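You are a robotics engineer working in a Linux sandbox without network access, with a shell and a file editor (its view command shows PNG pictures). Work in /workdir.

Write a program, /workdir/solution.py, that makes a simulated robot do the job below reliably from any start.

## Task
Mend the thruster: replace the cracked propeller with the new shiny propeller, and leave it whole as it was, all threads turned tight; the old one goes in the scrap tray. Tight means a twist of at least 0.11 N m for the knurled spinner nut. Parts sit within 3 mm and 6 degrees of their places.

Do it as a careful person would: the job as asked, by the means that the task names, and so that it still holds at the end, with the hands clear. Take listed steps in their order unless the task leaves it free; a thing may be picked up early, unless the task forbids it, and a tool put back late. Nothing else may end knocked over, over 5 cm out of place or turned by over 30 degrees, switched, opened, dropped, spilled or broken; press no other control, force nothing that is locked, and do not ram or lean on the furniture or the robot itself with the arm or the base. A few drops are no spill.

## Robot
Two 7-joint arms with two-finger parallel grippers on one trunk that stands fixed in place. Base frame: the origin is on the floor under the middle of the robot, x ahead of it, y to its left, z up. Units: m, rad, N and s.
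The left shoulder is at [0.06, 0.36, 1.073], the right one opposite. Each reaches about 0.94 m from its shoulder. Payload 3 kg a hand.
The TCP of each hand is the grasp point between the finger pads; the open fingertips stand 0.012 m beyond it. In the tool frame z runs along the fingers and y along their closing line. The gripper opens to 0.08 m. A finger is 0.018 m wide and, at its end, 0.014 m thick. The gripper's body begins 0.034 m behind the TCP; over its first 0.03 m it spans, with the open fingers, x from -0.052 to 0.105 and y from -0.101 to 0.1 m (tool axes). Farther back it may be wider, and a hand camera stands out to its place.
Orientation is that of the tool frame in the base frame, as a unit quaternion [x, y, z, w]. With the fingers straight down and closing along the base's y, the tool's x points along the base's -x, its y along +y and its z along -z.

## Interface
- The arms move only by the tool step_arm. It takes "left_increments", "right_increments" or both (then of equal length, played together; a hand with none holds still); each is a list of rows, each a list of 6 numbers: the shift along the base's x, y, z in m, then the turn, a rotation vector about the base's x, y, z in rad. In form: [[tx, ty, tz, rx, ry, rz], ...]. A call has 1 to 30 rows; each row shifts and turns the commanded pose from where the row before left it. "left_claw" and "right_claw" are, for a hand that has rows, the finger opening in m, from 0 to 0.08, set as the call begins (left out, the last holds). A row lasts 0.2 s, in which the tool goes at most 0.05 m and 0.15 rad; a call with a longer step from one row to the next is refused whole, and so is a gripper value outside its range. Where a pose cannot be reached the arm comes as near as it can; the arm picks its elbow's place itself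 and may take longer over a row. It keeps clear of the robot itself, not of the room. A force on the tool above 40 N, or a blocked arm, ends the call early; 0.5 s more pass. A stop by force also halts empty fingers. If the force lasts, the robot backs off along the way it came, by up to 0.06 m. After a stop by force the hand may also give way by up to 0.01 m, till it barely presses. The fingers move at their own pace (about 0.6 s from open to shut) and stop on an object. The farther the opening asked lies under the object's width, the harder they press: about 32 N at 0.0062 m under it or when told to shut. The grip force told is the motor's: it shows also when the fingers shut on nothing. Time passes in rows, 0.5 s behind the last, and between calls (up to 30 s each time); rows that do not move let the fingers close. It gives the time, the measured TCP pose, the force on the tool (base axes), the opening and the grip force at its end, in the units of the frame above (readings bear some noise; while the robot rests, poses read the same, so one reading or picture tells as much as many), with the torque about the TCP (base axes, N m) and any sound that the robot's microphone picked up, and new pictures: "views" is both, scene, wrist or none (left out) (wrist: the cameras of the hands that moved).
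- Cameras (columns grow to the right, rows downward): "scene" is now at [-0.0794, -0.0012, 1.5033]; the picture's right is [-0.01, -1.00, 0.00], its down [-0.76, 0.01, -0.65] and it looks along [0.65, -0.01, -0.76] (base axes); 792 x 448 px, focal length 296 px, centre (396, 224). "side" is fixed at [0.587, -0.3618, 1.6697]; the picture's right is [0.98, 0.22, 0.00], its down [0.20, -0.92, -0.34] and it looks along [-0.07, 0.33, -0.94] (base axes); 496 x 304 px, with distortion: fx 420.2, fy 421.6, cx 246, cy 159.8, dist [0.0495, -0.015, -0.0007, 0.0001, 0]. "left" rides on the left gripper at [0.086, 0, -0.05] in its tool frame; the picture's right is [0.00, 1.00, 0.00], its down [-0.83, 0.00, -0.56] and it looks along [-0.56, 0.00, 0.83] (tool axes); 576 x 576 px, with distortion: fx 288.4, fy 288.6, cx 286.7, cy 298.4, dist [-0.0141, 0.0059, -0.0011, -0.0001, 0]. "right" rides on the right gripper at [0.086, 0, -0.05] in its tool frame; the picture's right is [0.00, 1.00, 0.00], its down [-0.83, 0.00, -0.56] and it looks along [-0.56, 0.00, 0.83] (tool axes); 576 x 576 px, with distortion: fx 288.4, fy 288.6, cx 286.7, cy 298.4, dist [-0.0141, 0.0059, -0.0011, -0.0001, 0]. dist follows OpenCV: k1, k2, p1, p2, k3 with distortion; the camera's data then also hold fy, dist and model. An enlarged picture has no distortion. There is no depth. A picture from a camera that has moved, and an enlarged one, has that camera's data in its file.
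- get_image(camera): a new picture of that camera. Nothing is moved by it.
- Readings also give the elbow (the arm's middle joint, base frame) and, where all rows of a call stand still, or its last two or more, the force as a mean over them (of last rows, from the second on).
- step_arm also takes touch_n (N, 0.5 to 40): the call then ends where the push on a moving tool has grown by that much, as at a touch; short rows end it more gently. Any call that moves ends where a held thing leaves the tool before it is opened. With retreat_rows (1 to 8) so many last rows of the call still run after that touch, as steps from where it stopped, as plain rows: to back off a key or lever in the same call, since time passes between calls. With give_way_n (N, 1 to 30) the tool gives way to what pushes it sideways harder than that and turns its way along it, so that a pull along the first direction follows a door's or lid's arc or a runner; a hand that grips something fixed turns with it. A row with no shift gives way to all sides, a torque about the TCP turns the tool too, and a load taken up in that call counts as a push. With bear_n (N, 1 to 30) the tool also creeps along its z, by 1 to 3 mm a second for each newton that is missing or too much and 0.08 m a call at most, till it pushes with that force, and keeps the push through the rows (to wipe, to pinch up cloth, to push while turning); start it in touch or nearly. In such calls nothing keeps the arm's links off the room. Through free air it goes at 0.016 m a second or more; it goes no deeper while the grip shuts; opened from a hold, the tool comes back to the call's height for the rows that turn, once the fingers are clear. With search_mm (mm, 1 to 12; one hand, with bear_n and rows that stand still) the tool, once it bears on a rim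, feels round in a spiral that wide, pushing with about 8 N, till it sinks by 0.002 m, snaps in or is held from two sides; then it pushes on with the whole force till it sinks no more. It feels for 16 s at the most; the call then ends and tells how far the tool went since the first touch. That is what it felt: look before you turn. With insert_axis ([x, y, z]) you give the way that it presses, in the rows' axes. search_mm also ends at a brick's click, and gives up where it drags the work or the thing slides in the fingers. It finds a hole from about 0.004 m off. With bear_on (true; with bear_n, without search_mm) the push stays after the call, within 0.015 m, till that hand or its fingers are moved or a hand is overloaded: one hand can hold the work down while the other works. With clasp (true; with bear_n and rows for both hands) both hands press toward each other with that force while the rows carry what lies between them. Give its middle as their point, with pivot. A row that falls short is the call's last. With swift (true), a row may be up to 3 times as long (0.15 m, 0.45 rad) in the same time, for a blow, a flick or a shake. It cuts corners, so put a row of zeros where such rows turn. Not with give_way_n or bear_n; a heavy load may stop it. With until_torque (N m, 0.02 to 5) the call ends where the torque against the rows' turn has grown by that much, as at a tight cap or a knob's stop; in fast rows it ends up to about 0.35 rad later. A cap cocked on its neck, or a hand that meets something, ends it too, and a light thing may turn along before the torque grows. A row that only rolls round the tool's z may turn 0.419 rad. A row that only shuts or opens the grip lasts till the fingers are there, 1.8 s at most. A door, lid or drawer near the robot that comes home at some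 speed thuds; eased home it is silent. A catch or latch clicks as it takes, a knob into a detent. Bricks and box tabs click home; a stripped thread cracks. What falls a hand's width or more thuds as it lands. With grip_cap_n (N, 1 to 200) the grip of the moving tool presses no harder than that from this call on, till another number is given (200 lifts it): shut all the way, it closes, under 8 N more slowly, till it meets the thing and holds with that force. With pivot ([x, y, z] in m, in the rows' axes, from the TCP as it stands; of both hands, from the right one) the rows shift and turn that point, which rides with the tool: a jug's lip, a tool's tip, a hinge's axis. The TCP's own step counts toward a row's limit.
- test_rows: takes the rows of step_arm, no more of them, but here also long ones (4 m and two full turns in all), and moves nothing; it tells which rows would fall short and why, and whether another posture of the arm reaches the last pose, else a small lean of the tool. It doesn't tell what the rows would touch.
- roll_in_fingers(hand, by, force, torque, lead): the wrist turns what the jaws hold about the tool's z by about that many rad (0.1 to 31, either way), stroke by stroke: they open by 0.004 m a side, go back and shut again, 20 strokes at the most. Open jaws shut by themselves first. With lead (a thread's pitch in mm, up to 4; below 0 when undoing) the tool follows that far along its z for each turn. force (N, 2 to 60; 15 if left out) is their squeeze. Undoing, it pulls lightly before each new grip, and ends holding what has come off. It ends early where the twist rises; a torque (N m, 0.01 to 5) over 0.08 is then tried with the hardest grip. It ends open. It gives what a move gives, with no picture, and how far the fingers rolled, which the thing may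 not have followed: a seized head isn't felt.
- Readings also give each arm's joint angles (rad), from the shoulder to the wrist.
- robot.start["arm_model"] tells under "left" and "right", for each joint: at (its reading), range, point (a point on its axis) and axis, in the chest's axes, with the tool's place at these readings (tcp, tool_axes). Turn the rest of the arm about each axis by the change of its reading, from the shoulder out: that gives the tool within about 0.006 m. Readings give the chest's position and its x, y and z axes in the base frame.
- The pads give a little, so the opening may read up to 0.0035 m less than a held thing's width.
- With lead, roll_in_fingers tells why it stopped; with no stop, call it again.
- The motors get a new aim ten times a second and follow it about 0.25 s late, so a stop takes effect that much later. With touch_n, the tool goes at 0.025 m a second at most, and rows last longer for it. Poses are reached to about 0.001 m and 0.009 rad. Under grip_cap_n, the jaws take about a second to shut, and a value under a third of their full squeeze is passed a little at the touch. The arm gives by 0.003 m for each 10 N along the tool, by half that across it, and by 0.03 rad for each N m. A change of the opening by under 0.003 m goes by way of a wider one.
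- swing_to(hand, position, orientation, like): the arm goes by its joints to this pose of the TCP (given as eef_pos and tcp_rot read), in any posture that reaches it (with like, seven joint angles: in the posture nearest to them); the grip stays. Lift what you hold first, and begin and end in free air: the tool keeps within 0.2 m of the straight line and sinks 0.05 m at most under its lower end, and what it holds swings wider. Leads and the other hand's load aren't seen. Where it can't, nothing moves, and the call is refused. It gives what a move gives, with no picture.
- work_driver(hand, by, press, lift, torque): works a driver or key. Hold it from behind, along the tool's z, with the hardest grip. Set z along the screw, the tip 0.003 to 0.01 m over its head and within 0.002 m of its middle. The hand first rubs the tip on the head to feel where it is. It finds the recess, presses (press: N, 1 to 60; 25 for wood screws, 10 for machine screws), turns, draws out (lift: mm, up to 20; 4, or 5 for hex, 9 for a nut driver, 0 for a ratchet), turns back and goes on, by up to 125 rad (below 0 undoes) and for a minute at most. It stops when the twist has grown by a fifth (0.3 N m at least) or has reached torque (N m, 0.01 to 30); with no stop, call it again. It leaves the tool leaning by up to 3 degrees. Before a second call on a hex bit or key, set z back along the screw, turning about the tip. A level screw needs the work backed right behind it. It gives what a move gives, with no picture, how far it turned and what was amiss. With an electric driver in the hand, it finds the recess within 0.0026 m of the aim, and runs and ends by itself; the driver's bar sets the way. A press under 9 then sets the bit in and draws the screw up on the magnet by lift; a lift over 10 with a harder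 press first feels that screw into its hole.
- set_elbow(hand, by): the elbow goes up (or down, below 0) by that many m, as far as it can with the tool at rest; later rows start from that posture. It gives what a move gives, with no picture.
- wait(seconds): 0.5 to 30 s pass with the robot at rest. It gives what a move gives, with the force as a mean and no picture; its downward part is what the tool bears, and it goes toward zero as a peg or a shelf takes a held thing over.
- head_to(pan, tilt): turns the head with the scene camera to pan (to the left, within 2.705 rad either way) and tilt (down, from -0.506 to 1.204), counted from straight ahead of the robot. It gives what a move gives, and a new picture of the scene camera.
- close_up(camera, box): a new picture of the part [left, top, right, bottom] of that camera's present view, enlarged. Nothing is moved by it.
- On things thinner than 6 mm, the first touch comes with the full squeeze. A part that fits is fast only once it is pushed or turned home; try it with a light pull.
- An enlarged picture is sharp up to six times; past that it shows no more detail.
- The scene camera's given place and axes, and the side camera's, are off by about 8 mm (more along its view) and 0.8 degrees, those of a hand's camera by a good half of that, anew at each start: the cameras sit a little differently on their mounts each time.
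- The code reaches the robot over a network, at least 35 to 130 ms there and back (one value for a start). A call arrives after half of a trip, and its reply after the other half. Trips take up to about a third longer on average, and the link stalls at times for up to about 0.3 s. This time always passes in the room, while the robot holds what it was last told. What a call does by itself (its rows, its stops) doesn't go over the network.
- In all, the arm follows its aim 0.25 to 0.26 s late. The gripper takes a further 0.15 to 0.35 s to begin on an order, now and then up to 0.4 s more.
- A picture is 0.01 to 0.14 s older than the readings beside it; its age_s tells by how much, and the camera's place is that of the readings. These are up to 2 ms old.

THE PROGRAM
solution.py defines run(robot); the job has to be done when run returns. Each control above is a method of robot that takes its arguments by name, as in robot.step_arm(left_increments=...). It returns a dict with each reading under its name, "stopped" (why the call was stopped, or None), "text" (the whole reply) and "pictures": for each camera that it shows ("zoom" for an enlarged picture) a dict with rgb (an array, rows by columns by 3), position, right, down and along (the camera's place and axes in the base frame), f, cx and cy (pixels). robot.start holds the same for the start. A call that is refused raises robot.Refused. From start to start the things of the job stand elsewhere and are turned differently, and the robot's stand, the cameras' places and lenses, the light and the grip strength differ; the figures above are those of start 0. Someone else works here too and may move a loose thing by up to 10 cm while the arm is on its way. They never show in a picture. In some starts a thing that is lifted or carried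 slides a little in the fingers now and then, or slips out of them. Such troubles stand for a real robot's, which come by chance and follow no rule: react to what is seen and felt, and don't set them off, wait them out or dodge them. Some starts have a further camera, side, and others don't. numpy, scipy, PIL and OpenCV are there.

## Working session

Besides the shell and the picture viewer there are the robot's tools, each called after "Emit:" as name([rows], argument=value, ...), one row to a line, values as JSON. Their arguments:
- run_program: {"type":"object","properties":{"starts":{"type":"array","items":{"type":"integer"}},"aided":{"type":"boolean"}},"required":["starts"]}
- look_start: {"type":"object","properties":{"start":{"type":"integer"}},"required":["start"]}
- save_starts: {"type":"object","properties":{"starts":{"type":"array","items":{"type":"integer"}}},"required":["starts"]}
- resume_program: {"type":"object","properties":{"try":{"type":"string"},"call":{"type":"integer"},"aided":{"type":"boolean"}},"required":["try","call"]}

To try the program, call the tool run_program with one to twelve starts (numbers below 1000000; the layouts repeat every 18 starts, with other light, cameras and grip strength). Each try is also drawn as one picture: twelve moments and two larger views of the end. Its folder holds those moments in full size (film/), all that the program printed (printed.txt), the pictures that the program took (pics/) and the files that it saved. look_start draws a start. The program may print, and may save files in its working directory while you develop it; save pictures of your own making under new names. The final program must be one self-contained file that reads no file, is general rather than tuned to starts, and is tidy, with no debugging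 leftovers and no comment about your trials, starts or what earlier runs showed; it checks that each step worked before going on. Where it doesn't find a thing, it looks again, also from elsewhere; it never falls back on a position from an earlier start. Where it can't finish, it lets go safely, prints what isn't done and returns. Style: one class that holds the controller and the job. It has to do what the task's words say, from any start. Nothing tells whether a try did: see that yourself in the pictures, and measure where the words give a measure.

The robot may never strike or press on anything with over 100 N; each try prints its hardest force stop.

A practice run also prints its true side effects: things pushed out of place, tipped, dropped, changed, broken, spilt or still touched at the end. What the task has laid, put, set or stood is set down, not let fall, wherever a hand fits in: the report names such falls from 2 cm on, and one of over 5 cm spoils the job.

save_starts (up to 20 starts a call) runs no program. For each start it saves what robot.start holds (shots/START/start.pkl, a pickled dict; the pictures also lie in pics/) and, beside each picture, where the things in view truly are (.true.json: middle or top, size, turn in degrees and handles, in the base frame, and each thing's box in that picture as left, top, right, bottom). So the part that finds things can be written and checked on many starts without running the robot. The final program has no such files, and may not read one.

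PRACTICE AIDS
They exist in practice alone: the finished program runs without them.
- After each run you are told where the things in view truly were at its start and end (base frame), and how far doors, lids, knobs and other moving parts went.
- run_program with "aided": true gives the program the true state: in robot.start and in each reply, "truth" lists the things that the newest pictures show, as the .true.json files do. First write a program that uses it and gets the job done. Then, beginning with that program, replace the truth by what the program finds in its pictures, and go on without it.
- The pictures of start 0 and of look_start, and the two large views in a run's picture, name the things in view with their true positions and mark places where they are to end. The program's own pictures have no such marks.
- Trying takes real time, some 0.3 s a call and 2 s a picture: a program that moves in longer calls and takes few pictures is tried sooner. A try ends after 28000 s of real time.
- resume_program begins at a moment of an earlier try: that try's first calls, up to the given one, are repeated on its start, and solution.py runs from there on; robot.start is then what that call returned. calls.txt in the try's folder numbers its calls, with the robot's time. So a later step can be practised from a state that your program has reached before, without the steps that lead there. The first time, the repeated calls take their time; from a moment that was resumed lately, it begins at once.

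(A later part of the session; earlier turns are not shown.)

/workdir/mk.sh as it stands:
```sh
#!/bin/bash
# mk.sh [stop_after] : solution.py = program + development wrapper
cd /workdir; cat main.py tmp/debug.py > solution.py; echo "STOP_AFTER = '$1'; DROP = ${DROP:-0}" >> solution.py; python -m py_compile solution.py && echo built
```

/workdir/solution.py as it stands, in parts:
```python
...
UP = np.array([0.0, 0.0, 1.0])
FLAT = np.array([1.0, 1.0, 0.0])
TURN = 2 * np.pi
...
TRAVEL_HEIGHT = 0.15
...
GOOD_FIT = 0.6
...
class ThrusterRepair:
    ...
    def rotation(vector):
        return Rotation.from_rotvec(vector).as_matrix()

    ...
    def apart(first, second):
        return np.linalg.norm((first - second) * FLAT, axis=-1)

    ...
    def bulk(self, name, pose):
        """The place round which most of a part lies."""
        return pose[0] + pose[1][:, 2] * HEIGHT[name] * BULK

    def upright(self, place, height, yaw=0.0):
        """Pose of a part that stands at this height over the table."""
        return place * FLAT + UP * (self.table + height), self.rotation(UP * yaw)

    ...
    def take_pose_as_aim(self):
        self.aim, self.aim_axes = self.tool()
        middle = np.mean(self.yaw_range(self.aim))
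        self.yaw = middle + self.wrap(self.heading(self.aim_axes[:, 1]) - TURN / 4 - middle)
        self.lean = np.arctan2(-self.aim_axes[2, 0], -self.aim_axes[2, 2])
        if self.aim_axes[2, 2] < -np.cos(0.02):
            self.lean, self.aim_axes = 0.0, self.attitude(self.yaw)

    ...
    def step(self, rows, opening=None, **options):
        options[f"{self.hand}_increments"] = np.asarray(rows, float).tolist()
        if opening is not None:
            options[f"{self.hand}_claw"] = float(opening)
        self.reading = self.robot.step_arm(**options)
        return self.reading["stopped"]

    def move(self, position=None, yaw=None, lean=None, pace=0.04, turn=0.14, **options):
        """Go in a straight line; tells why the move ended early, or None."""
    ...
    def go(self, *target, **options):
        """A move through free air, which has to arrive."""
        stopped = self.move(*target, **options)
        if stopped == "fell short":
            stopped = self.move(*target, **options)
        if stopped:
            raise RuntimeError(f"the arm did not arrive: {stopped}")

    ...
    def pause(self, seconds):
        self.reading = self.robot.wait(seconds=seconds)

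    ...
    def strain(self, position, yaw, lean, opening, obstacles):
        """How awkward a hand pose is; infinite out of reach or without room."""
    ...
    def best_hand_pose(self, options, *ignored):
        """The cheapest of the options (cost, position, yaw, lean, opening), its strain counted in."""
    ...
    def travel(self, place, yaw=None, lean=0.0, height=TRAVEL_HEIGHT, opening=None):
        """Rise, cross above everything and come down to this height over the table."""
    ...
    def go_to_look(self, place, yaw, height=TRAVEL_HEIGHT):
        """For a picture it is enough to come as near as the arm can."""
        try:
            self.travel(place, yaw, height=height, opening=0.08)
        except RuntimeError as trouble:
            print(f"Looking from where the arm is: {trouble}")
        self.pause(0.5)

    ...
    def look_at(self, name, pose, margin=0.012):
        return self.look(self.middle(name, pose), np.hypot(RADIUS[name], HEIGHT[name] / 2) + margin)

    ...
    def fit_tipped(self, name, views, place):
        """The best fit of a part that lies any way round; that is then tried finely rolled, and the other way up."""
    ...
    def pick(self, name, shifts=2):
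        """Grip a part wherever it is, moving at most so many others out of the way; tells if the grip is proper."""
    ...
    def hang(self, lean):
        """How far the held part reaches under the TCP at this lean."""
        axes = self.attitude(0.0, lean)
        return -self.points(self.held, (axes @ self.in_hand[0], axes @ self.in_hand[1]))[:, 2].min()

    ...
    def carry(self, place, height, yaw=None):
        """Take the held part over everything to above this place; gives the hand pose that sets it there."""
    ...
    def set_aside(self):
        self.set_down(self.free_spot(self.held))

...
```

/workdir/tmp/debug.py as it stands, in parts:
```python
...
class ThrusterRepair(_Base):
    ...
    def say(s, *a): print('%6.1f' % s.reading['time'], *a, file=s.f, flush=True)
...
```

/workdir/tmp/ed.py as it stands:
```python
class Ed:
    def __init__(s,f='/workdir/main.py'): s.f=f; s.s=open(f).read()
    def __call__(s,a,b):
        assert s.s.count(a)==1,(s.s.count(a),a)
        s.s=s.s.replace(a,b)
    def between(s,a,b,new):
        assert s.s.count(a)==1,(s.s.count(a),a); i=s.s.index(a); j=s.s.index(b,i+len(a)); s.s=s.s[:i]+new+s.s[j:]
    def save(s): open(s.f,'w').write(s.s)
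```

```bash
cd /workdir; cat > tmp/e1.py <<'EOF'
import sys; sys.path.insert(0,'/workdir/tmp')
from ed import Ed
e=Ed()
e('''            if tipped_score > score + 0.03:
                score, pose = tipped_score, tipped
''','''            if name == "nut" and tipped_score > GOOD_FIT:   # from above, its outline is the same either way up
                views.append(self.look_across(name, tipped))
                score, pose = self.fit_tipped(name, views, self.bulk(name, tipped))
            elif tipped_score > score + 0.03:
                score, pose = tipped_score, tipped
''')
e('''    def is_other_propeller(self''','''    def look_across(self, name, pose):
        """A slanting view across a part's axis, from a side where nothing hides it."""
        place, obstacles, options = self.bulk(name, pose), self.obstacles(name), []
        for yaw in np.arange(-TURN, TURN, TURN / 24):
            ahead = self.rotation(UP * yaw)[:, 0]
            hidden = max(0.0, 0.04 - self.apart(obstacles, place - 0.04 * ahead).min())
            stand = self.upright(place - 0.1 * ahead, TRAVEL_HEIGHT)[0]
            options.append((3 * abs(ahead @ pose[1][:, 2]) + 60 * hidden, stand, yaw, 0.0, 0.08))
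        _, *hand_pose = self.best_hand_pose(options, name)
        if hand_pose:
            self.go_to_look(*hand_pose[:2])
        return self.look_at(name, pose)

    def is_other_propeller(self''')
e.save()
EOF
python tmp/e1.py; cat > tmp/tumble.py <<'EOF'
_Dev = ThrusterRepair
class ThrusterRepair(_Dev):
    tumbled = ()
    def set_down(s, place, height=0.0):
        if s.held in TUMBLE and s.held not in s.tumbled:
            name = s.held; s.tumbled += (name,)
            position, yaw, lean = s.carry(place, height)
            for _ in range(200):
                l = s.rng.choice([-1, 1]) * s.rng.uniform(0.5, 0.95); y = s.yaw + s.rng.uniform(-2, 2); p = place * FLAT + UP * (s.table + s.hang(l) + s.rng.uniform(0.02, 0.06))
                if s.strain(p, y, l, 0.05, s.obstacles()) < 0.4: break
            s.travel(p, y, l, TRAVEL_HEIGHT); s.go(p); s.say('DROP', name, 'lean', l, p)
            s.step([np.zeros(6)], 0.05); s.pause(2.0); s.step([[0, 0, 0.02, 0, 0, 0]] * 2); s.step([np.zeros(6)], 0.0); s.take_pose_as_aim(); s.move()
        super().set_down(place, height)
    def fetch(s, name):
        if name == 'new' and name in TUMBLE and name not in s.tumbled: s.pick(name); s.set_aside()
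        super().fetch(name)
EOF
./mk.sh refit_nut; cat tmp/tumble.py >> solution.py; echo "TUMBLE=('nut',)" >> solution.py; python -m py_compile solution.py
```

```text
built
```

Emit:
run_program(starts=[51,52,53,54,55,56,57,63], aided=true)

```text
start 51: the program ran to its end; ended at 506 s after 361 calls; force stops 0; side effects: none; picture: runs/031_start51/film.png
truly, at the start (base frame, m): shiny propeller middle [0.541, -0.085, 0.753], turned -123.0 degrees; knurled spinner nut middle [0.636, 0.0, 0.825], turned -45.0 degrees; duct guard middle [0.636, 0.0, 0.823], turned -45.0 degrees; cracked propeller middle [0.641, -0.004, 0.801], turned -45.0 degrees; scrap tray top [0.453, 0.034, 0.744], turned -33.0 degrees; thruster leaflet middle [0.78, 0.114, 0.873], turned -45.0 degrees; scrap tray middle [0.453, 0.034, 0.752], turned -33.0 degrees
truly, at the end (base frame, m): shiny propeller middle [0.63, -0.001, 0.801], turned -165.0 degrees; knurled spinner nut middle [0.636, 0.0, 0.825], turned -127.0 degrees; duct guard middle [0.672, -0.142, 0.782], turned -45.0 degrees; cracked propeller middle [0.456, 0.03, 0.757], turned -45.0 degrees; scrap tray top [0.453, 0.034, 0.744], turned -33.0 degrees; thruster leaflet middle [0.78, 0.114, 0.873], turned -45.0 degrees; scrap tray middle [0.453, 0.034, 0.752], turned -33.0 degrees
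Trouble: the nut slipped out of the fingers
Not done: screw the nut on tight; snap the guard back on; leave the cracked propeller in the tray

start 52: the program ran to its end; ended at 536 s after 378 calls; force stops 0; side effects: none; picture: runs/031_start52/film.png
truly, at the start (base frame, m): shiny propeller middle [0.756, -0.181, 0.753], turned -25.0 degrees; knurled spinner nut middle [0.707, 0.0, 0.825], turned -45.0 degrees; duct guard middle [0.707, 0.0, 0.823], turned -45.0 degrees; cracked propeller middle [0.711, -0.004, 0.801], turned -45.0 degrees; scrap tray top [0.529, 0.023, 0.744], turned -55.0 degrees; thruster leaflet middle [0.81, 0.145, 0.873], turned -47.0 degrees; scrap tray middle [0.529, 0.023, 0.752], turned -55.0 degrees
truly, at the end (base frame, m): shiny propeller middle [0.711, -0.004, 0.801], turned -46.0 degrees; knurled spinner nut middle [0.707, 0.0, 0.825], turned -169.0 degrees; duct guard middle [0.64, -0.115, 0.782], turned -45.0 degrees; cracked propeller middle [0.534, 0.019, 0.757], turned -45.0 degrees; scrap tray top [0.529, 0.023, 0.744], turned -55.0 degrees; thruster leaflet middle [0.81, 0.145, 0.873], turned -47.0 degrees; scrap tray middle [0.529, 0.023, 0.752], turned -55.0 degrees
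Trouble: the nut slipped out of the fingers
Trouble: the nut slipped out of the fingers
Not done: screw the nut on tight; snap the guard back on; leave the cracked propeller in the tray

start 53: the program ran to its end; ended at 590 s after 450 calls; force stops 0; side effects: none; picture: runs/031_start53/film.png
truly, at the start (base frame, m): shiny propeller middle [0.583, -0.143, 0.753], turned 15.0 degrees; knurled spinner nut middle [0.636, 0.0, 0.825], turned -45.0 degrees; duct guard middle [0.636, 0.0, 0.823], turned -45.0 degrees; cracked propeller middle [0.641, -0.004, 0.801], turned -45.0 degrees; scrap tray top [0.478, 0.064, 0.744], turned -33.0 degrees; thruster leaflet middle [0.79, 0.098, 0.873], turned -46.0 degrees; scrap tray middle [0.478, 0.064, 0.752], turned -33.0 degrees
truly, at the end (base frame, m): shiny propeller middle [0.641, -0.004, 0.801], turned -45.0 degrees; knurled spinner nut middle [0.636, 0.0, 0.825], turned 170.0 degrees; duct guard middle [0.71, -0.132, 0.782], turned -47.0 degrees; cracked propeller middle [0.482, 0.059, 0.757], turned -49.0 degrees; scrap tray top [0.478, 0.064, 0.744], turned -33.0 degrees; thruster leaflet middle [0.79, 0.098, 0.873], turned -46.0 degrees; scrap tray middle [0.478, 0.064, 0.752], turned -33.0 degrees
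Trouble: the nut slipped out of the fingers
Trouble: the nut slipped out of the fingers
Not done: screw the nut on tight; snap the guard back on; leave the cracked propeller in the tray

start 54: the program ran to its end; ended at 700 s after 512 calls; force stops 0; side effects: none; picture: runs/031_start54/film.png
truly, at the start (base frame, m): shiny propeller middle [0.722, -0.217, 0.753], turned 78.0 degrees; knurled spinner nut middle [0.636, 0.0, 0.825], turned -45.0 degrees; duct guard middle [0.636, 0.0, 0.823], turned -45.0 degrees; cracked propeller middle [0.641, -0.004, 0.801], turned -45.0 degrees; scrap tray top [0.462, 0.014, 0.744], turned -35.0 degrees; thruster leaflet middle [0.747, 0.131, 0.873], turned -43.0 degrees; scrap tray middle [0.462, 0.014, 0.752], turned -35.0 degrees
truly, at the end (base frame, m): shiny propeller middle [0.638, 0.006, 0.801], turned 75.0 degrees; knurled spinner nut middle [0.636, 0.0, 0.825], turned 84.0 degrees; duct guard middle [0.626, -0.133, 0.782], turned -45.0 degrees; cracked propeller middle [0.467, 0.009, 0.757], turned -46.0 degrees; scrap tray top [0.463, 0.015, 0.744], turned -35.0 degrees; thruster leaflet middle [0.747, 0.131, 0.873], turned -43.0 degrees; scrap tray middle [0.463, 0.015, 0.752], turned -35.0 degrees
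Trouble: the nut slipped out of the fingers
Trouble: the nut slipped out of the fingers
Not done: screw the nut on tight; snap the guard back on; leave the cracked propeller in the tray

start 55: the program ran to its end; ended at 533 s after 386 calls; force stops 0; side effects: none; picture: runs/031_start55/film.png
truly, at the start (base frame, m): shiny propeller middle [0.716, -0.241, 0.753], turned 150.0 degrees; knurled spinner nut middle [0.566, -0.071, 0.825], turned -45.0 degrees; duct guard middle [0.566, -0.071, 0.823], turned -45.0 degrees; cracked propeller middle [0.57, -0.075, 0.801], turned -45.0 degrees; scrap tray top [0.421, -0.027, 0.744], turned -16.0 degrees; thruster leaflet middle [0.679, 0.068, 0.873], turned -46.0 degrees
truly, at the end (base frame, m): shiny propeller middle [0.56, -0.072, 0.801], turned -165.0 degrees; knurled spinner nut middle [0.566, -0.071, 0.825], turned -80.0 degrees; duct guard middle [0.602, -0.288, 0.782], turned -45.0 degrees; cracked propeller middle [0.424, -0.032, 0.757], turned -48.0 degrees; scrap tray top [0.421, -0.027, 0.744], turned -16.0 degrees; thruster leaflet middle [0.679, 0.068, 0.873], turned -46.0 degrees; scrap tray middle [0.421, -0.027, 0.752], turned -16.0 degrees
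Trouble: the nut slipped out of the fingers
Not done: screw the nut on tight; snap the guard back on; leave the cracked propeller in the tray

start 56: the program ran to its end; ended at 543 s after 410 calls; force stops 1, the hardest at 40 N; side effects: none; picture: runs/031_start56/film.png
truly, at the start (base frame, m): shiny propeller middle [0.713, -0.246, 0.753], turned 89.0 degrees; knurled spinner nut middle [0.672, -0.035, 0.825], turned -45.0 degrees; duct guard middle [0.672, -0.035, 0.823], turned -45.0 degrees; cracked propeller middle [0.676, -0.039, 0.801], turned -45.0 degrees; scrap tray top [0.525, 0.059, 0.744], turned -53.0 degrees; thruster leaflet middle [0.803, 0.078, 0.873], turned -46.0 degrees; scrap tray middle [0.525, 0.059, 0.752], turned -53.0 degrees
truly, at the end (base frame, m): shiny propeller middle [0.673, -0.029, 0.801], turned 74.0 degrees; knurled spinner nut middle [0.672, -0.035, 0.825], turned -110.0 degrees; duct guard middle [0.545, -0.083, 0.782], turned -45.0 degrees; cracked propeller middle [0.53, 0.054, 0.757], turned -47.0 degrees; scrap tray top [0.525, 0.059, 0.744], turned -53.0 degrees; thruster leaflet middle [0.803, 0.078, 0.873], turned -46.0 degrees; scrap tray middle [0.525, 0.059, 0.752], turned -53.0 degrees
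Trouble: the nut slipped out of the fingers
Trouble: the nut slipped out of the fingers
Not done: screw the nut on tight; snap the guard back on; leave the cracked propeller in the tray

start 57: the program ran to its end; ended at 496 s after 371 calls; force stops 0; side effects: none; picture: runs/031_start57/film.png
truly, at the start (base frame, m): shiny propeller middle [0.742, -0.103, 0.753], turned -133.0 degrees; knurled spinner nut middle [0.636, 0.0, 0.825], turned -45.0 degrees; duct guard middle [0.636, 0.0, 0.823], turned -45.0 degrees; cracked propeller middle [0.641, -0.004, 0.801], turned -45.0 degrees; scrap tray top [0.512, 0.104, 0.744], turned -66.0 degrees; thruster leaflet middle [0.759, 0.123, 0.873], turned -45.0 degrees; scrap tray middle [0.512, 0.104, 0.752], turned -66.0 degrees
truly, at the end (base frame, m): shiny propeller middle [0.63, -0.002, 0.801], turned -165.0 degrees; knurled spinner nut middle [0.636, 0.0, 0.825], turned -49.0 degrees; duct guard middle [0.623, -0.133, 0.782], turned -45.0 degrees; cracked propeller middle [0.516, 0.099, 0.757], turned -45.0 degrees; scrap tray top [0.512, 0.105, 0.744], turned -66.0 degrees; thruster leaflet middle [0.759, 0.123, 0.873], turned -45.0 degrees; scrap tray middle [0.512, 0.105, 0.752], turned -66.0 degrees
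Trouble: the nut slipped out of the fingers
Not done: screw the nut on tight; snap the guard back on; leave the cracked propeller in the tray

start 63: the program ran to its end; ended at 493 s after 363 calls; force stops 0; side effects: none; picture: runs/031_start63/film.png
truly, at the start (base frame, m): shiny propeller middle [0.705, 0.436, 0.753], turned -95.0 degrees; knurled spinner nut middle [0.55, 0.45, 0.825], turned 0.0 degrees; duct guard middle [0.55, 0.45, 0.823], turned 0.0 degrees; cracked propeller middle [0.556, 0.45, 0.801], turned 0.0 degrees; scrap tray top [0.395, 0.379, 0.744], turned 17.0 degrees; thruster leaflet middle [0.523, 0.62, 0.873], turned 2.0 degrees; scrap tray middle [0.395, 0.379, 0.752], turned 17.0 degrees
truly, at the end (base frame, m): shiny propeller middle [0.547, 0.445, 0.801], turned -122.0 degrees; knurled spinner nut middle [0.55, 0.45, 0.825], turned -161.0 degrees; duct guard middle [0.628, 0.336, 0.782], turned 0.0 degrees; cracked propeller middle [0.399, 0.379, 0.757], turned 0.0 degrees; scrap tray top [0.395, 0.379, 0.744], turned 17.0 degrees; thruster leaflet middle [0.523, 0.62, 0.873], turned 2.0 degrees; scrap tray middle [0.395, 0.379, 0.752], turned 17.0 degrees
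Trouble: the nut slipped out of the fingers
Not done: screw the nut on tight; snap the guard back on; leave the cracked propeller in the tray
```

```bash
cd /workdir; cp main.py solution.py; for d in runs/031*; do echo "== $d"; sed -n '/DROP/,$p' $d/log.txt | grep -E "(TIP|UPR).* nut|APPROACH nut|TROUBLE" | awk '/APPROACH/{print "   " last " -> y" $7 " l" $9 " " $12; next} /TROUBLE/{print; next} {match($0,/ tilt [0-9]+/); t=substr($0,RSTART,RLENGTH); match($0,/\] [01]\.[0-9]+/); last=substr($0,RSTART+2,4) t " true " $NF}' | tr '\n' ';' | sed -E 's/ +/ /g' | cut -c1-700; echo; done
```

```text
== runs/031_start51
 188.5 TROUBLE the nut slipped out of the fingers; 1.00 tilt 1 true 0 -> y-0 l0 proper; 1.00 tilt 1 true 0 -> y10 l0 proper;

== runs/031_start52
 189.5 TROUBLE the nut slipped out of the fingers; 1.00 tilt 1 true 0 -> y150 l0 proper; 1.00 tilt 0 true 0 -> y140 l0 proper; 373.0 TROUBLE the nut slipped out of the fingers; 1.00 tilt 1 true 0 -> y140 l0 proper;

== runs/031_start53
 177.6 TROUBLE the nut slipped out of the fingers; 1.00 tilt 1 true 0 -> y60 l0 proper; 1.00 tilt 1 true 0 -> y80 l0 proper; 382.4 TROUBLE the nut slipped out of the fingers; 1.00 tilt 95 true 95 -> y215 l-40 proper; 1.00 tilt 1 true 0 -> y80 l0 proper;

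== runs/031_start54
 190.1 TROUBLE the nut slipped out of the fingers; 0.96 tilt 122 true 124 -> y77 l-5 proper; 0.95 tilt 98 true 95 -> y-63 l-45 proper; 401.8 TROUBLE the nut slipped out of the fingers; 0.97 tilt 97 true 95 -> y-11 l-20 proper; 0.99 tilt 146 true 144 -> y-73 l-45 proper; 0.97 tilt 97 true 95 -> y-62 l-45 proper; 1.00 tilt 1 true 0 -> y30 l0 proper;

== runs/031_start55
 174.9 TROUBLE the nut slipped out of the fingers; 1.00 tilt 1 true 0 -> y80 l0 proper; 1.00 tilt 1 true 0 -> y70 l0 proper;

== runs/031_start56
 180.2 TROUBLE the nut slipped out of the fingers; 1.00 tilt 1 true 0 -> y30 l0 proper; 229.6 TROUBLE the nut slipped out of the fingers; 1.00 tilt 1 true 0 -> y60 l0 proper; 1.00 tilt 1 true 0 -> y100 l0 proper; 1.00 tilt 1 true 0 -> y70 l0 proper;

== runs/031_start57
 184.2 TROUBLE the nut slipped out of the fingers; 1.00 tilt 0 true 0 -> y10 l0 proper; 1.00 tilt 0 true 0 -> y30 l0 proper;

== runs/031_start63
 181.7 TROUBLE the nut slipped out of the fingers; 1.00 tilt 1 true 0 -> y-10 l0 proper; 1.00 tilt 1 true 0 -> y-100 l0 proper;
```

```bash
cd /workdir; f=runs/031_start56/log.txt; n=$(grep -n -i -E "above 40|over 40|force on the tool (went|rose|exceed|was)|overload" $f | head -1 | cut -d: -f1); echo n=$n; grep -o -E "\} [a-z].{10,48}|[0-9]  [a-z].{10,48}" $f | cut -c3- | sort | uniq -c; sed -n '/DROP/,$p' $f | grep -B14 -A3 "229.6 TROUBLE" | sed -E 's/ +/ /g' | cut -c1-170
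```

```text
n=
      1  m1 [ 0.5452 -0.0855  0.9293] y-240 F [0 0 0] M 0.
      1  m1 [ 0.5455 -0.0844  0.82  ] y-240 F [0 0 0] M 0.
      1  m1 [ 0.6704 -0.0362  0.8901] y-240 F [ 0 -1  0] M
      1  m1 [ 0.6706 -0.0354  0.8495] y70 F [0 0 0] M 0.0 
      1  m1 [ 0.6707 -0.0356  0.8303] y-148 F [1 0 1] M 0.
      1  m1 [ 0.6707 -0.0358  0.8531] y70 F [ 1 -1  0] M 0
      1  m1 [ 0.6708 -0.0346  0.832 ] y-63 F [ 0 -1 -1] M 
      1  m1 [ 0.6708 -0.0349  0.8338] y-64 F [ 0  0 -1] M 
      1  m1 [ 0.6708 -0.0353  0.8305] y-149 F [-1  0  0] M
      1  m1 [ 0.6709 -0.0349  0.8404] y70 F [ 0  0 -1] M -
      1  m1 [ 0.6709 -0.0349  0.8406] y70 F [0 1 0] M 0.02
      1  m1 [ 0.6709 -0.0352  0.8553] y44 F [ 0  0 -1] M -
      1  m1 [ 0.6709 -0.0356  0.8655] y44 F [1 0 0] M -0.0
      1  m1 [ 0.671  -0.035   0.8548] y44 F [-1  1 -1] M -
      1  m1 [ 0.671  -0.0354  0.829 ] y-149 F [ 0  1 -1] M
      1  m1 [ 0.671  -0.0355  0.8655] y44 F [ 0  0 -2] M 0
      1  m1 [ 0.671  -0.0357  0.8305] y-149 F [ 1 -2  0] M
      1  m1 [ 0.671  -0.0358  0.9052] y-155 F [ 0 -1  1] M
      1  m1 [ 0.6711 -0.0344  0.8551] y44 F [-1 -1 -1] M 0
      1  m1 [ 0.6711 -0.0348  0.8322] y-149 F [-1  1  0] M
      1  m1 [ 0.6711 -0.0349  0.8327] y-149 F [-1  0  0] M
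      1  m1 [ 0.6711 -0.0351  0.8283] y-197 F [ 0  0 -1] M
      1  m1 [ 0.6711 -0.0351  0.8305] y-148 F [0 1 1] M -0
      1  m1 [ 0.6711 -0.0354  0.8277] y-64 F [ 1 -1  0] M 
      1  m1 [ 0.6711 -0.0354  0.8648] y44 F [ 0  0 -1] M -
      1  m1 [ 0.6711 -0.0359  0.9052] y-155 F [0 0 0] M -0
      1  m1 [ 0.6712 -0.0351  0.8297] y-64 F [0 0 0] M -0.
      1  m1 [ 0.6712 -0.0351  0.8324] y-58 F [1 0 0] M 0.0
      1  m1 [ 0.6712 -0.0353  0.816 ] y44 F [0 0 0] M -0.0
      1  m1 [ 0.6712 -0.0353  0.8161] y44 F [0 0 0] M 0.04
      1  m1 [ 0.6712 -0.0353  0.8323] y-58 F [0 0 0] M -0.
      1  m1 [ 0.6712 -0.0354  0.8537] y44 F [0 0 0] M 0.0 
      1  m1 [ 0.6712 -0.0355  0.816 ] y-230 F [0 0 0] M 0.
      1  m1 [ 0.6713 -0.0353  0.8276] y-159 F [ 0 -4  0] M
      1  m1 [ 0.6713 -0.0353  0.8276] y-162 F [ 0 -3  0] M
      1  m1 [ 0.6713 -0.0354  0.83  ] y-149 F [0 0 0] M 0.
      1  m1 [ 0.6713 -0.0361  0.89  ] y-240 F [ 0  0 -1] M
      1  m1 [ 0.6714 -0.0347  0.8312] y-64 F [2 0 0] M -0.
      1  m1 [ 0.6714 -0.0348  0.8326] y-58 F [1 0 0] M 0.0
      1  m1 [ 0.6714 -0.035   0.8337] y-149 F [ 0 -1  0] M
      1  m1 [ 0.6714 -0.0352  0.8276] y-166 F [-1 -2  0] M
      1  m1 [ 0.6714 -0.0352  0.8317] y-149 F [0 1 0] M 0.
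      1  m1 [ 0.6714 -0.0354  0.8276] y-148 F [0 1 0] M 0.
      1  m1 [ 0.6714 -0.0354  0.8276] y-152 F [0 0 0] M 0.
      1  m1 [ 0.6714 -0.0354  0.8276] y-155 F [-1 -2  0] M
      1  m1 [ 0.6714 -0.0354  0.8295] y-149 F [0 0 0] M -0
      1  m1 [ 0.6714 -0.0355  0.8326] y-149 F [ 0 -2  0] M
      1  m1 [ 0.6714 -0.0355  0.86  ] y-240 F [0 0 0] M 0.
      1  m1 [ 0.6714 -0.0363  0.8299] y-58 F [0 0 1] M -0.
      1  m1 [ 0.6715 -0.035   0.8324] y-58 F [ 1  1 -1] M 
      1  m1 [ 0.6715 -0.035   0.8498] y-149 F [1 0 0] M 0.
      1  m1 [ 0.6715 -0.0351  0.8312] y-149 F [ 0  0 -1] M
      1  m1 [ 0.6715 -0.0351  0.8327] y-64 F [0 1 0] M -0.
      1  m1 [ 0.6715 -0.0353  0.8316] y-149 F [ 0 -1  0] M
      1  m1 [ 0.6716 -0.0344  0.8506] y70 F [ 0  1 -1] M -
      1  m1 [ 0.6716 -0.035   0.8319] y-58 F [ 0 -1  1] M 
      1  m1 [ 0.6716 -0.035   0.8319] y-58 F [0 0 0] M 0.0
      1  m1 [ 0.6716 -0.0351  0.8273] y-148 F [0 0 0] M 0.
      1  m1 [ 0.6716 -0.0352  0.8312] y-149 F [ 0 -2  0] M
      1  m1 [ 0.6716 -0.0353  0.8301] y-148 F [-1  0  0] M
      1  m1 [ 0.6716 -0.0355  0.8495] y70 F [0 0 0] M 0.0 
      1  m1 [ 0.6716 -0.0365  0.8605] y-240 F [0 1 0] M 0.
      1  m1 [ 0.6716 -0.0371  0.8903] y-230 F [-1  0  0] M
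      1  m1 [ 0.6717 -0.0337  0.866 ] y44 F [ 0  0 -1] M 0
      1  m1 [ 0.6717 -0.035   0.8297] y-58 F [1 0 0] M 0.0
      1  m1 [ 0.6717 -0.0352  0.8302] y-149 F [1 0 1] M 0.
      1  m1 [ 0.6717 -0.0352  0.8321] y-149 F [-1  0  0] M
      1  m1 [ 0.6717 -0.0352  0.8321] y-149 F [0 0 0] M -0
      1  m1 [ 0.6717 -0.0353  0.8274] y-64 F [-1 -1  0] M 
      1  m1 [ 0.6717 -0.0353  0.8316] y-64 F [-1  0  0] M 
      1  m1 [ 0.6717 -0.0354  0.8161] y-230 F [-1  0 -1] M
      1  m1 [ 0.6717 -0.0354  0.8161] y-230 F [0 0 0] M 0.
      1  m1 [ 0.6717 -0.0355  0.832 ] y-64 F [0 0 0] M 0.0
      1  m1 [ 0.6718 -0.0345  0.8301] y-149 F [ 0  0 -1] M
      1  m1 [ 0.6718 -0.035   0.8294] y-64 F [0 1 0] M 0.0
      1  m1 [ 0.6718 -0.035   0.8324] y-64 F [2 0 0] M 0.0
      1  m1 [ 0.6718 -0.0351  0.8333] y70 F [0 0 1] M 0.0 
      1  m1 [ 0.6718 -0.0354  0.851 ] y70 F [0 1 1] M 0.01
      1  m1 [ 0.6718 -0.0355  0.8288] y-58 F [0 0 1] M -0.
      1  m1 [ 0.6718 -0.0355  0.8292] y-58 F [0 0 0] M -0.
      1  m1 [ 0.6718 -0.0363  0.8328] y-64 F [ 1  0 -1] M 
      1  m1 [ 0.6719 -0.0349  0.8307] y-148 F [ 3 -1  0] M
      1  m1 [ 0.6719 -0.0351  0.8278] y-169 F [ 0 -1  0] M
      1  m1 [ 0.6719 -0.0353  0.8274] y-64 F [ 0  0 -1] M 
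      1  m1 [ 0.6719 -0.0353  0.8289] y-196 F [1 0 2] M 0.
      1  m1 [ 0.6719 -0.0353  0.8292] y-18 F [0 1 0] M -0.
      1  m1 [ 0.6719 -0.0353  0.8292] y-18 F [0 1 0] M 0.0
      1  m1 [ 0.6719 -0.0356  0.8329] y-64 F [0 0 0] M 0.0
      1  m1 [ 0.6719 -0.0357  0.8295] y-64 F [0 0 1] M -0.
      1  m1 [ 0.672  -0.0348  0.8341] y-149 F [0 0 0] M 0.
      1  m1 [ 0.672  -0.035   0.8332] y-149 F [ 0 -1  0] M
      1  m1 [ 0.672  -0.0351  0.8279] y-173 F [0 0 0] M 0.
      1  m1 [ 0.672  -0.0355  0.855 ] y44 F [ 0 -1 -2] M 0
      1  m1 [ 0.672  -0.036   0.8396] y70 F [-1  0  0] M 0
      1  m1 [ 0.6721 -0.035   0.8311] y-58 F [1 0 0] M 0.0
      1  m1 [ 0.6721 -0.035   0.8316] y-149 F [1 0 0] M 0.
      1  m1 [ 0.6721 -0.035   0.8325] y-149 F [3 0 0] M -0
      1  m1 [ 0.6721 -0.0351  0.828 ] y-176 F [ 0 -1  1] M
      1  m1 [ 0.6721 -0.0352  0.8332] y-149 F [ 0 -1  0] M
      1  m1 [ 0.6721 -0.0359  0.8296] y-64 F [-1  0  1] M 
      1  m1 [ 0.6722 -0.0348  0.8306] y-149 F [ 0  0 -1] M
      1  m1 [ 0.6722 -0.0349  0.8297] y-64 F [-1  0  0] M 
      1  m1 [ 0.6722 -0.0349  0.8304] y-149 F [0 0 1] M 0.
      1  m1 [ 0.6722 -0.035   0.8286] y-63 F [0 0 0] M 0.0
      1  m1 [ 0.6722 -0.035   0.834 ] y-149 F [ 0  0 -1] M
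      1  m1 [ 0.6722 -0.0351  0.8282] y-180 F [ 1 -1  0] M
      1  m1 [ 0.6722 -0.0351  0.8337] y-58 F [0 0 0] M 0.0
      1  m1 [ 0.6722 -0.0353  0.8286] y-186 F [1 0 0] M 0.
      1  m1 [ 0.6722 -0.0353  0.8287] y-189 F [ 0  0 -1] M
      1  m1 [ 0.6722 -0.0353  0.8289] y-193 F [1 0 0] M 0.
      1  m1 [ 0.6722 -0.0353  0.8299] y-149 F [0 0 0] M 0.
      1  m1 [ 0.6722 -0.0353  0.8643] y44 F [ 0  0 -1] M 0
      1  m1 [ 0.6722 -0.0354  0.8303] y-58 F [1 0 0] M 0.0
      1  m1 [ 0.6723 -0.0348  0.8293] y-148 F [ 0 -1  0] M
      1  m1 [ 0.6723 -0.0351  0.8284] y-183 F [0 0 0] M 0.
      1  m1 [ 0.6723 -0.0351  0.8338] y-58 F [0 0 0] M -0.
      1  m1 [ 0.6723 -0.0356  0.8312] y-149 F [0 0 0] M 0.
      1  m1 [ 0.6723 -0.036   0.8602] y-240 F [-1 -1 -1] M
      1  m1 [ 0.6723 -0.0362  0.8407] y70 F [0 0 0] M 0.01
      1  m1 [ 0.6724 -0.035   0.8293] y-149 F [0 0 0] M 0.
      1  m1 [ 0.6724 -0.0355  0.8603] y-240 F [0 0 0] M 0.
      1  m1 [ 0.6725 -0.0353  0.8312] y-149 F [-1  0  1] M
      1  m1 [ 0.6727 -0.0358  0.8327] y-63 F [ 0 -1  0] M 
      1  m1 [ 0.6728 -0.0346  0.8408] y70 F [-1  0  1] M 0
      1  m1 [ 0.7123 -0.2526  0.8905] y60 F [-1  1  0] M 0
      1  m1 [ 0.7126 -0.2523  0.7678] y60 F [0 0 0] M -0.0
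      1  m1 [ 0.7127 -0.2521  0.7665] y60 F [0 0 0] M 0.05
      1  m1 [ 0.7127 -0.2521  0.768 ] y60 F [0 1 0] M 0.0 
      1  m1 [ 0.7127 -0.2522  0.7679] y60 F [0 1 0] M -0.0
      1  m1 [ 0.7388 -0.1706  0.8465] y-249 F [-1 -1  0] M
      1  m1 [ 0.7388 -0.1706  0.8465] y-249 F [1 0 0] M 0.
      1  m1 [ 0.7391 -0.1728  0.7542] y60 F [1 0 0] M 0.03
      1  m1 [ 0.7392 -0.1723  0.8896] y-231 F [ 0 -1  0] M
      1  m1 [ 0.7393 -0.1695  0.8051] y-249 F [0 0 0] M 0.
      1  m1 [ 0.7397 -0.1683  0.89  ] y-260 F [0 0 0] M 0.
      1  m1 [ 0.7397 -0.173   0.7669] y60 F [0 0 0] M 0.0 
      1  m1 [ 0.7402 -0.1738  0.89  ] y60 F [ 0  0 -1] M -
      1  m1 [ 0.7404 -0.1727  0.7536] y60 F [0 1 0] M -0.0
      1  m1 [ 0.7404 -0.1727  0.7537] y60 F [0 0 0] M 0.04
      1  m1 [ 0.741  -0.1685  0.7524] y60 F [0 0 0] M 0.02
      1  m1 [ 0.7412 -0.1688  0.7673] y60 F [0 0 0] M -0.0
      1  m1 [ 0.7412 -0.1691  0.7673] y60 F [1 0 1] M 0.02
      1  m1 [ 0.7419 -0.1667  0.889 ] y60 F [0 0 1] M -0.0
      1  m1 [ 0.7487 -0.1933  0.89  ] y-263 F [0 1 0] M 0.
      1  m1 [ 0.749  -0.1942  0.768 ] y30 F [ 0 -1  0] M 0
      1  m1 [ 0.7497 -0.1934  0.89  ] y30 F [0 0 0] M 0.0 
      1  m1 [ 0.75   -0.1941  0.7537] y30 F [0 0 0] M 0.03
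      1  m1 [ 0.75   -0.1942  0.7539] y30 F [0 1 1] M 0.02
      1  m1 [ 0.7502 -0.1931  0.755 ] y30 F [-1  0  0] M 0
      1  m1 [ 0.7936 -0.1396  0.7544] y70 F [0 0 0] M 0.0 
      1  m1 [ 0.7937 -0.1393  0.7537] y70 F [1 1 0] M 0.02
      1  m1 [ 0.7937 -0.1394  0.7535] y70 F [ 0  1 -1] M 0
      1  m1 [ 0.7938 -0.1394  0.7545] y70 F [0 0 0] M 0.03
      1  m1 [ 0.795  -0.1383  0.7548] y70 F [0 0 0] M 0.02
      1  m1 [0.525  0.0587 0.8643] y-230 F [ 1  0 -1] M 0.
      1  m1 [0.5255 0.0581 0.8904] y-230 F [0 0 0] M -0.02
      1  m1 [0.5256 0.0585 0.8908] y61 F [ 0 -1  0] M 0.01
      1  m1 [0.5261 0.0588 0.7719] y-230 F [0 0 1] M -0.01
      1  m10 [ 0.6716 -0.0351  0.8274] y-148 F [0 0 0] M -
      1  m10 [ 0.7127 -0.2503  0.8902] y-230 F [0 0 0] M -
      1  m11 [ 0.6715 -0.0362  0.89  ] y-240 F [0 0 1] M 0
      1  m11 [ 0.675  -0.0416  0.9119] y-243 F [ 0 -1  1] 
      1  m11 [ 0.6754 -0.0424  0.9134] y30 F [0 0 1] M 0.0
      1  m11 [ 0.6758 -0.0432  0.9124] y-155 F [ 0 -1 -1] 
      1  m11 [ 0.6759 -0.0419  0.9116] y-59 F [1 0 0] M -0
      1  m12 [ 0.6701 -0.0356  0.8322] y-59 F [0 0 0] M 0.
      1  m12 [ 0.6704 -0.0355  0.8323] y-148 F [0 0 0] M 0
      1  m12 [ 0.6712 -0.0345  0.8339] y-148 F [0 0 0] M -
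      1  m12 [ 0.6712 -0.035   0.8324] y-149 F [0 0 1] M 0
      1  m12 [ 0.6714 -0.0354  0.8309] y-149 F [0 0 0] M -
      1  m12 [ 0.6714 -0.0354  0.8325] y-59 F [0 0 0] M 0.
      1  m12 [ 0.6719 -0.0352  0.8334] y-149 F [0 0 0] M 0
      1  m12 [ 0.6721 -0.0345  0.8282] y-58 F [0 0 0] M 0.
      1  m12 [ 0.6721 -0.0353  0.8289] y-148 F [ 0  0 -1] 
      1  m12 [ 0.6724 -0.0363  0.8285] y-64 F [-1 -1  0] M
      1  m12 [ 0.6725 -0.0351  0.8299] y-148 F [0 1 0] M 0
      1  m12 [ 0.6728 -0.0357  0.8774] y-155 F [ 0 -1  0] 
      1  m12 [ 0.6729 -0.0352  0.8294] y-58 F [-1 -1  1] M
      1  m12 [ 0.736  -0.1634  1.1207] y42 F [ 0  0 -1] M 
      1  m12 [ 0.7421 -0.1678  1.1215] y31 F [1 0 0] M 0.0
      1  m13 [ 0.6714 -0.0352  0.8311] y-64 F [ 0 -1  0] M
      1  m13 [ 0.6716 -0.0364  0.8327] y-64 F [ 0 -1 -1] M
      1  m14 [ 0.7403 -0.1697  0.8492] y-258 F [ 1 -1  0] 
      1  m15 [ 0.6711 -0.0352  0.8161] y44 F [0 0 0] M 0.0
      1  m16 [ 0.6715 -0.0352  0.83  ] y-148 F [-5 -2  3] 
      1  m16 [ 0.6716 -0.0347  0.8335] y-149 F [2 1 1] M 0
      1  m16 [ 0.6719 -0.0348  0.8306] y-148 F [ 2 -2  2] 
      1  m16 [ 0.6721 -0.035   0.8325] y-149 F [-1 -1  3] 
      1  m17 [ 0.6712 -0.0356  0.8305] y-149 F [-2  0  4] 
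      1  m17 [ 0.6716 -0.0351  0.8332] y-64 F [ 2 -1 -1] M
      1  m17 [ 0.6717 -0.0349  0.8294] y-64 F [ 0  1 -1] M
      1  m17 [ 0.6717 -0.0353  0.8284] y-148 F [-2 -2  2] 
      1  m17 [ 0.6717 -0.0354  0.8305] y-64 F [0 1 0] M -0
      1  m17 [ 0.6717 -0.0357  0.8321] y-64 F [ 0  1 -1] M
      1  m17 [ 0.6718 -0.035   0.8315] y-65 F [0 3 0] M 0.
      1  m17 [ 0.6719 -0.0353  0.8292] y-18 F [-1  0  1] M
      1  m17 [ 0.6719 -0.0355  0.8312] y-64 F [ 0  0 -1] M
      1  m17 [ 0.672  -0.035   0.8332] y-149 F [-2 -3  3] 
      1  m17 [ 0.672  -0.0359  0.8297] y-64 F [-1 -3  1] M
      1  m17 [ 0.6721 -0.035   0.8316] y-148 F [-1 -1  5] 
      1  m19 [ 0.7125 -0.2518  0.7977] y60 F [ 1 -1  0] M 
      1  m2 [ 0.5449 -0.0851  0.8551] y-240 F [0 0 0] M -0
      1  m2 [ 0.5459 -0.0854  0.891 ] y-240 F [0 0 0] M -0
      1  m2 [ 0.5721 -0.3566  1.1269] y0 F [0 0 0] M 0.0 w
      1  m2 [ 0.6716 -0.0348  0.863 ] y-197 F [0 0 0] M 0.
      1  m2 [ 0.6718 -0.0346  0.8508] y44 F [ 0  0 -1] M 0
      1  m2 [ 0.6721 -0.0345  0.8893] y44 F [0 0 1] M 0.0 
      1  m2 [ 0.6728 -0.0359  0.8981] y-155 F [-1  1  0] M
      1  m2 [ 0.7299 -0.1443  0.8698] y-249 F [ 1  0 -1] M
      1  m2 [ 0.7306 -0.1443  0.8897] y-249 F [0 0 0] M 0.
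      1  m2 [ 0.7387 -0.1708  0.8468] y-249 F [0 1 0] M 0.
      1  m2 [ 0.7401 -0.1699  0.8896] y-259 F [0 0 0] M -0
      1  m2 [ 0.7406 -0.168   0.7872] y60 F [0 0 0] M 0.03
      1  m2 [ 0.7407 -0.169   0.8188] y-260 F [0 0 0] M -0
      1  m2 [ 0.7407 -0.1699  0.8903] y-260 F [1 0 0] M -0
      1  m2 [ 0.7421 -0.167   0.8083] y60 F [ 0  1 -1] M 0
      1  m2 [0.5249 0.0582 0.8082] y-230 F [0 0 1] M -0.03
      1  m22 [ 0.7394 -0.1734  0.7838] y60 F [0 0 0] M -0.
      1  m22 [ 0.7411 -0.1693  0.7848] y-260 F [0 0 1] M 0
      1  m22 [ 0.7492 -0.1923  0.7842] y30 F [-1  0  0] M 
      1  m22 [ 0.7935 -0.1407  0.7857] y70 F [-1  0  0] M 
      1  m24 [0.5261 0.0588 0.7719] y-230 F [0 0 1] M -0.0
      1  m28 [ 0.5455 -0.0843  0.82  ] y-240 F [0 0 0] M 0
      1  m3 [ 0.6721 -0.0359  0.8647] y-230 F [ 0  0 -1] M
      1  m3 [ 0.7393 -0.1696  0.804 ] y-249 F [-1  1 -1] M
      1  m4 [ 0.5451 -0.0349  1.1216] y28 F [ 1 -1 -1] M 0
      1  m4 [ 0.5456 -0.0858  0.9292] y-240 F [ 0  1 -1] M
      1  m4 [ 0.5479 -0.0324  1.1203] y28 F [0 0 0] M 0.02
      1  m4 [ 0.5506 -0.0252  1.1269] y28 F [1 0 0] M 0.01
      1  m4 [ 0.602  -0.1397  1.1214] y28 F [0 0 1] M 0.03
      1  m4 [ 0.6027 -0.1379  1.1215] y28 F [1 0 1] M 0.01
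      1  m4 [ 0.6705 -0.0363  0.8899] y-240 F [ 0  0 -1] M
      1  m4 [ 0.6718 -0.0351  0.8333] y70 F [0 0 1] M -0.0
      1  m4 [ 0.6724 -0.0349  0.9293] y-240 F [0 0 0] M -0
      1  m4 [ 0.7396 -0.1683  0.8896] y-260 F [0 0 0] M 0.
      1  m4 [ 0.7402 -0.1701  0.8892] y45 F [0 0 0] M 0.01
      1  m4 [ 0.743  -0.1672  0.7744] y61 F [-1 -1  3] M 0
      1  m4 [ 0.7935 -0.14    0.8918] y70 F [0 1 0] M -0.0
      1  m5 [ 0.6702 -0.0355  0.8532] y70 F [0 0 0] M -0.0
      1  m5 [ 0.6715 -0.0368  0.8909] y-231 F [0 1 0] M -0
      1  m5 [ 0.6716 -0.035   0.8456] y-149 F [1 0 0] M 0.
      1  m5 [ 0.6719 -0.0348  0.8307] y-148 F [1 0 0] M 0.
      1  m5 [ 0.672  -0.035   0.8332] y-149 F [ 0 -2  0] M
      1  m5 [ 0.6721 -0.035   0.8316] y-149 F [ 0  1 -1] M
      1  m5 [ 0.6721 -0.035   0.8325] y-149 F [-1  0  1] M
      1  m5 [ 0.7113 -0.2533  0.8642] y60 F [0 0 0] M 0.0 
      1  m5 [ 0.7419 -0.1667  0.8887] y60 F [0 0 0] M 0.0 
      1  m5 [ 0.793  -0.1385  0.8494] y70 F [0 1 0] M 0.01
      1  m5 [0.5249 0.0585 0.8643] y-230 F [0 1 0] M 0.0 w
      1  m5 [0.5256 0.0582 0.8892] y-230 F [0 0 0] M 0.01 
      1  m6 [ 0.608  -0.1305  1.1283] y28 F [0 0 0] M -0.0
      1  m6 [ 0.6708 -0.0337  0.8665] y46 F [ 0  1 -1] M -
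      1  m6 [ 0.742  -0.1695  0.8915] y60 F [ 0  0 -1] M 0
      1  m7 [ 0.6709 -0.0363  0.828 ] y-240 F [ 0 -1  1] M
      1  m7 [ 0.671  -0.0353  0.8157] y-230 F [-1  1 -1] M
      1  m7 [ 0.6716 -0.036   0.8603] y-240 F [0 0 0] M 0.
      1  m7 [ 0.6716 -0.0362  0.8339] y-148 F [0 0 0] M 0.
      1  m7 [ 0.6731 -0.0329  1.1201] y-197 F [1 0 0] M 0.
      1  m7 [ 0.7128 -0.2519  0.7671] y60 F [-1  0  1] M 0
      1  m7 [ 0.7374 -0.163   0.8904] y-249 F [-1  0  0] M
      1  m7 [ 0.7392 -0.1727  0.7545] y60 F [-1  0  0] M 0
      1  m7 [ 0.7501 -0.1929  0.7549] y30 F [0 0 1] M -0.0
      1  m7 [ 0.7936 -0.1394  0.7543] y70 F [0 0 0] M 0.03
      1  m8 [ 0.7407 -0.1696  0.8897] y-249 F [-1  0 -1] M
      1  m8 [ 0.741  -0.1685  0.7524] y60 F [-1  0  1] M -
      1  m8 [0.5258 0.0573 0.8912] y60 F [ 0 -1  0] M 0.0 
      1  m9 [ 0.6717 -0.0353  0.8455] y-230 F [0 0 0] M 0.
      1  m9 [ 0.6721 -0.0365  0.8276] y-64 F [-1 -1  1] M 
      1  m9 [ 0.7117 -0.2517  0.8904] y61 F [0 1 1] M -0.0
      1  m9 [ 0.7374 -0.1643  0.8899] y42 F [0 0 0] M 0.04
      1  m9 [ 0.7399 -0.1734  0.8899] y60 F [-1  0  0] M 0
      1  m9 [ 0.7405 -0.1692  0.8896] y-247 F [-1  1  0] M
      1  m9 [ 0.7411 -0.169   0.8909] y31 F [ 0  0 -1] M -
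      1  m9 [ 0.7425 -0.1668  0.8892] y-231 F [-1  0 -1] M
      1  m9 [ 0.7494 -0.1948  0.889 ] y28 F [0 0 0] M 0.04
      1  m9 [ 0.7496 -0.1934  0.8896] y28 F [0 0 0] M -0.0
      1  m9 [ 0.7499 -0.1952  0.8901] y-263 F [0 0 0] M -0
      1  m9 [ 0.7926 -0.1408  0.8917] y-263 F [0 0 0] M -0
      1  m9 [ 0.7941 -0.1427  0.8919] y28 F [-1  0  2] M 0
      1  m9 [0.3295 0.3069 1.2513] y-0 F [ 0 -1  0] M -0.0
      1  m9 [0.5247 0.059  0.8912] y61 F [ 0 -1  0] M -0.0
      1  m9 [0.5256 0.058  0.8902] y-231 F [0 0 0] M -0.04
      1  m9 [0.5261 0.058  0.8905] y-230 F [0 0 1] M -0.04
      1  the force on the tool passed its limit at 40 N ( 
     10 the force on the tool changed by as much as was  
      1 the torque grew by the amount asked; the command 
 209.6 UPR(0s) nut [19, 20] 1.00 [ 0.7489 -0.1948 0.7417] tilt 1 yaw 0 err [-0.1 0.1 1.7] dyaw -0 ttilt 0
 209.6 APPROACH nut tilt 0 yaw 30 lean 0 open 38 proper
 211.3 m1 [ 0.7497 -0.1934 0.89 ] y30 F [0 0 0] M 0.0 w 0.0377 
 216.4 m22 [ 0.7492 -0.1923 0.7842] y30 F [-1 0 0] M -0.02 w 0.0377 {'touch_n': 6} 
 217.9 FIT nut [22] 1.00 [ 0.7496 -0.1948 0.7404] tilt 0 yaw 0 err [0.6 0.2 0.4] dyaw -0 ttilt 0
 220.0 m7 [ 0.7501 -0.1929 0.7549] y30 F [0 0 1] M -0.01 w 0.0377 {'touch_n': 6} 
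 221.5 FIT nut [23] 0.99 [ 0.7498 -0.1945 0.7404] tilt 0 yaw 0 err [0.8 0.5 0.4] dyaw -0 ttilt 0
 222.3 m1 [ 0.7502 -0.1931 0.755 ] y30 F [-1 0 0] M 0.0 w 0.0377 
 223.1 m1 [ 0.75 -0.1942 0.7539] y30 F [0 1 1] M 0.02 w 0.0377 
 224.3 m1 [ 0.75 -0.1941 0.7537] y30 F [0 0 0] M 0.03 w 0.0221 
 224.3 GRIP nut [ 0.4 -0. 13.3] [ 0. 0. -1.]
 224.3 SPOT nut [ 0.741 -0.169 0. ]
 225.2 m1 [ 0.749 -0.1942 0.768 ] y30 F [ 0 -1 0] M 0.01 w 0.0221 
 227.0 m4 [ 0.743 -0.1672 0.7744] y61 F [-1 -1 3] M 0.01 w 0.0 the force on the tool passed its limit at 40 N ( 
 229.6 TROUBLE the nut slipped out of the fingers
 230.5 m2 [ 0.7421 -0.167 0.8083] y60 F [ 0 1 -1] M 0.02 w 0.0 
 232.1 m5 [ 0.7419 -0.1667 0.8887] y60 F [0 0 0] M 0.0 w 0.0 
 233.4 m1 [ 0.7419 -0.1667 0.889 ] y60 F [0 0 1] M -0.03 w 0.08 
```

```bash
cd /workdir; ./mk.sh; cat tmp/tumble.py >> solution.py; echo "TUMBLE=('new','guard')" >> solution.py; python -m py_compile solution.py; cat > tmp/sum.sh <<'EOF'
#!/bin/bash
for d in /workdir/runs/$1*; do echo -n "== ${d##*_}: "; sed -n '/TROUBLE/,$p' $d/log.txt | grep -E "(TIP|UPR)|APPROACH|TROUBLE" | awk '/APPROACH/{if($5>3||$9!=0||$12!="proper")print $3 " " L[$3] " l" $9 " " substr($12,1,1); next} /TROUBLE/{$1=$2=""; print "!" $0; next} {match($0,/ tilt [0-9]+/); t=substr($0,RSTART+5,RLENGTH-5); match($0,/\] [01]\.[0-9]+/); L[$3]=substr($0,RSTART+2,4) t "/" $NF}' | sed -E 's/ out of the fingers//; s/the //g' | tr '\n' ';' | sed -E 's/ +/ /g' | cut -c1-${2:-600}; echo; done
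EOF
chmod +x tmp/sum.sh
```

```text
built
```

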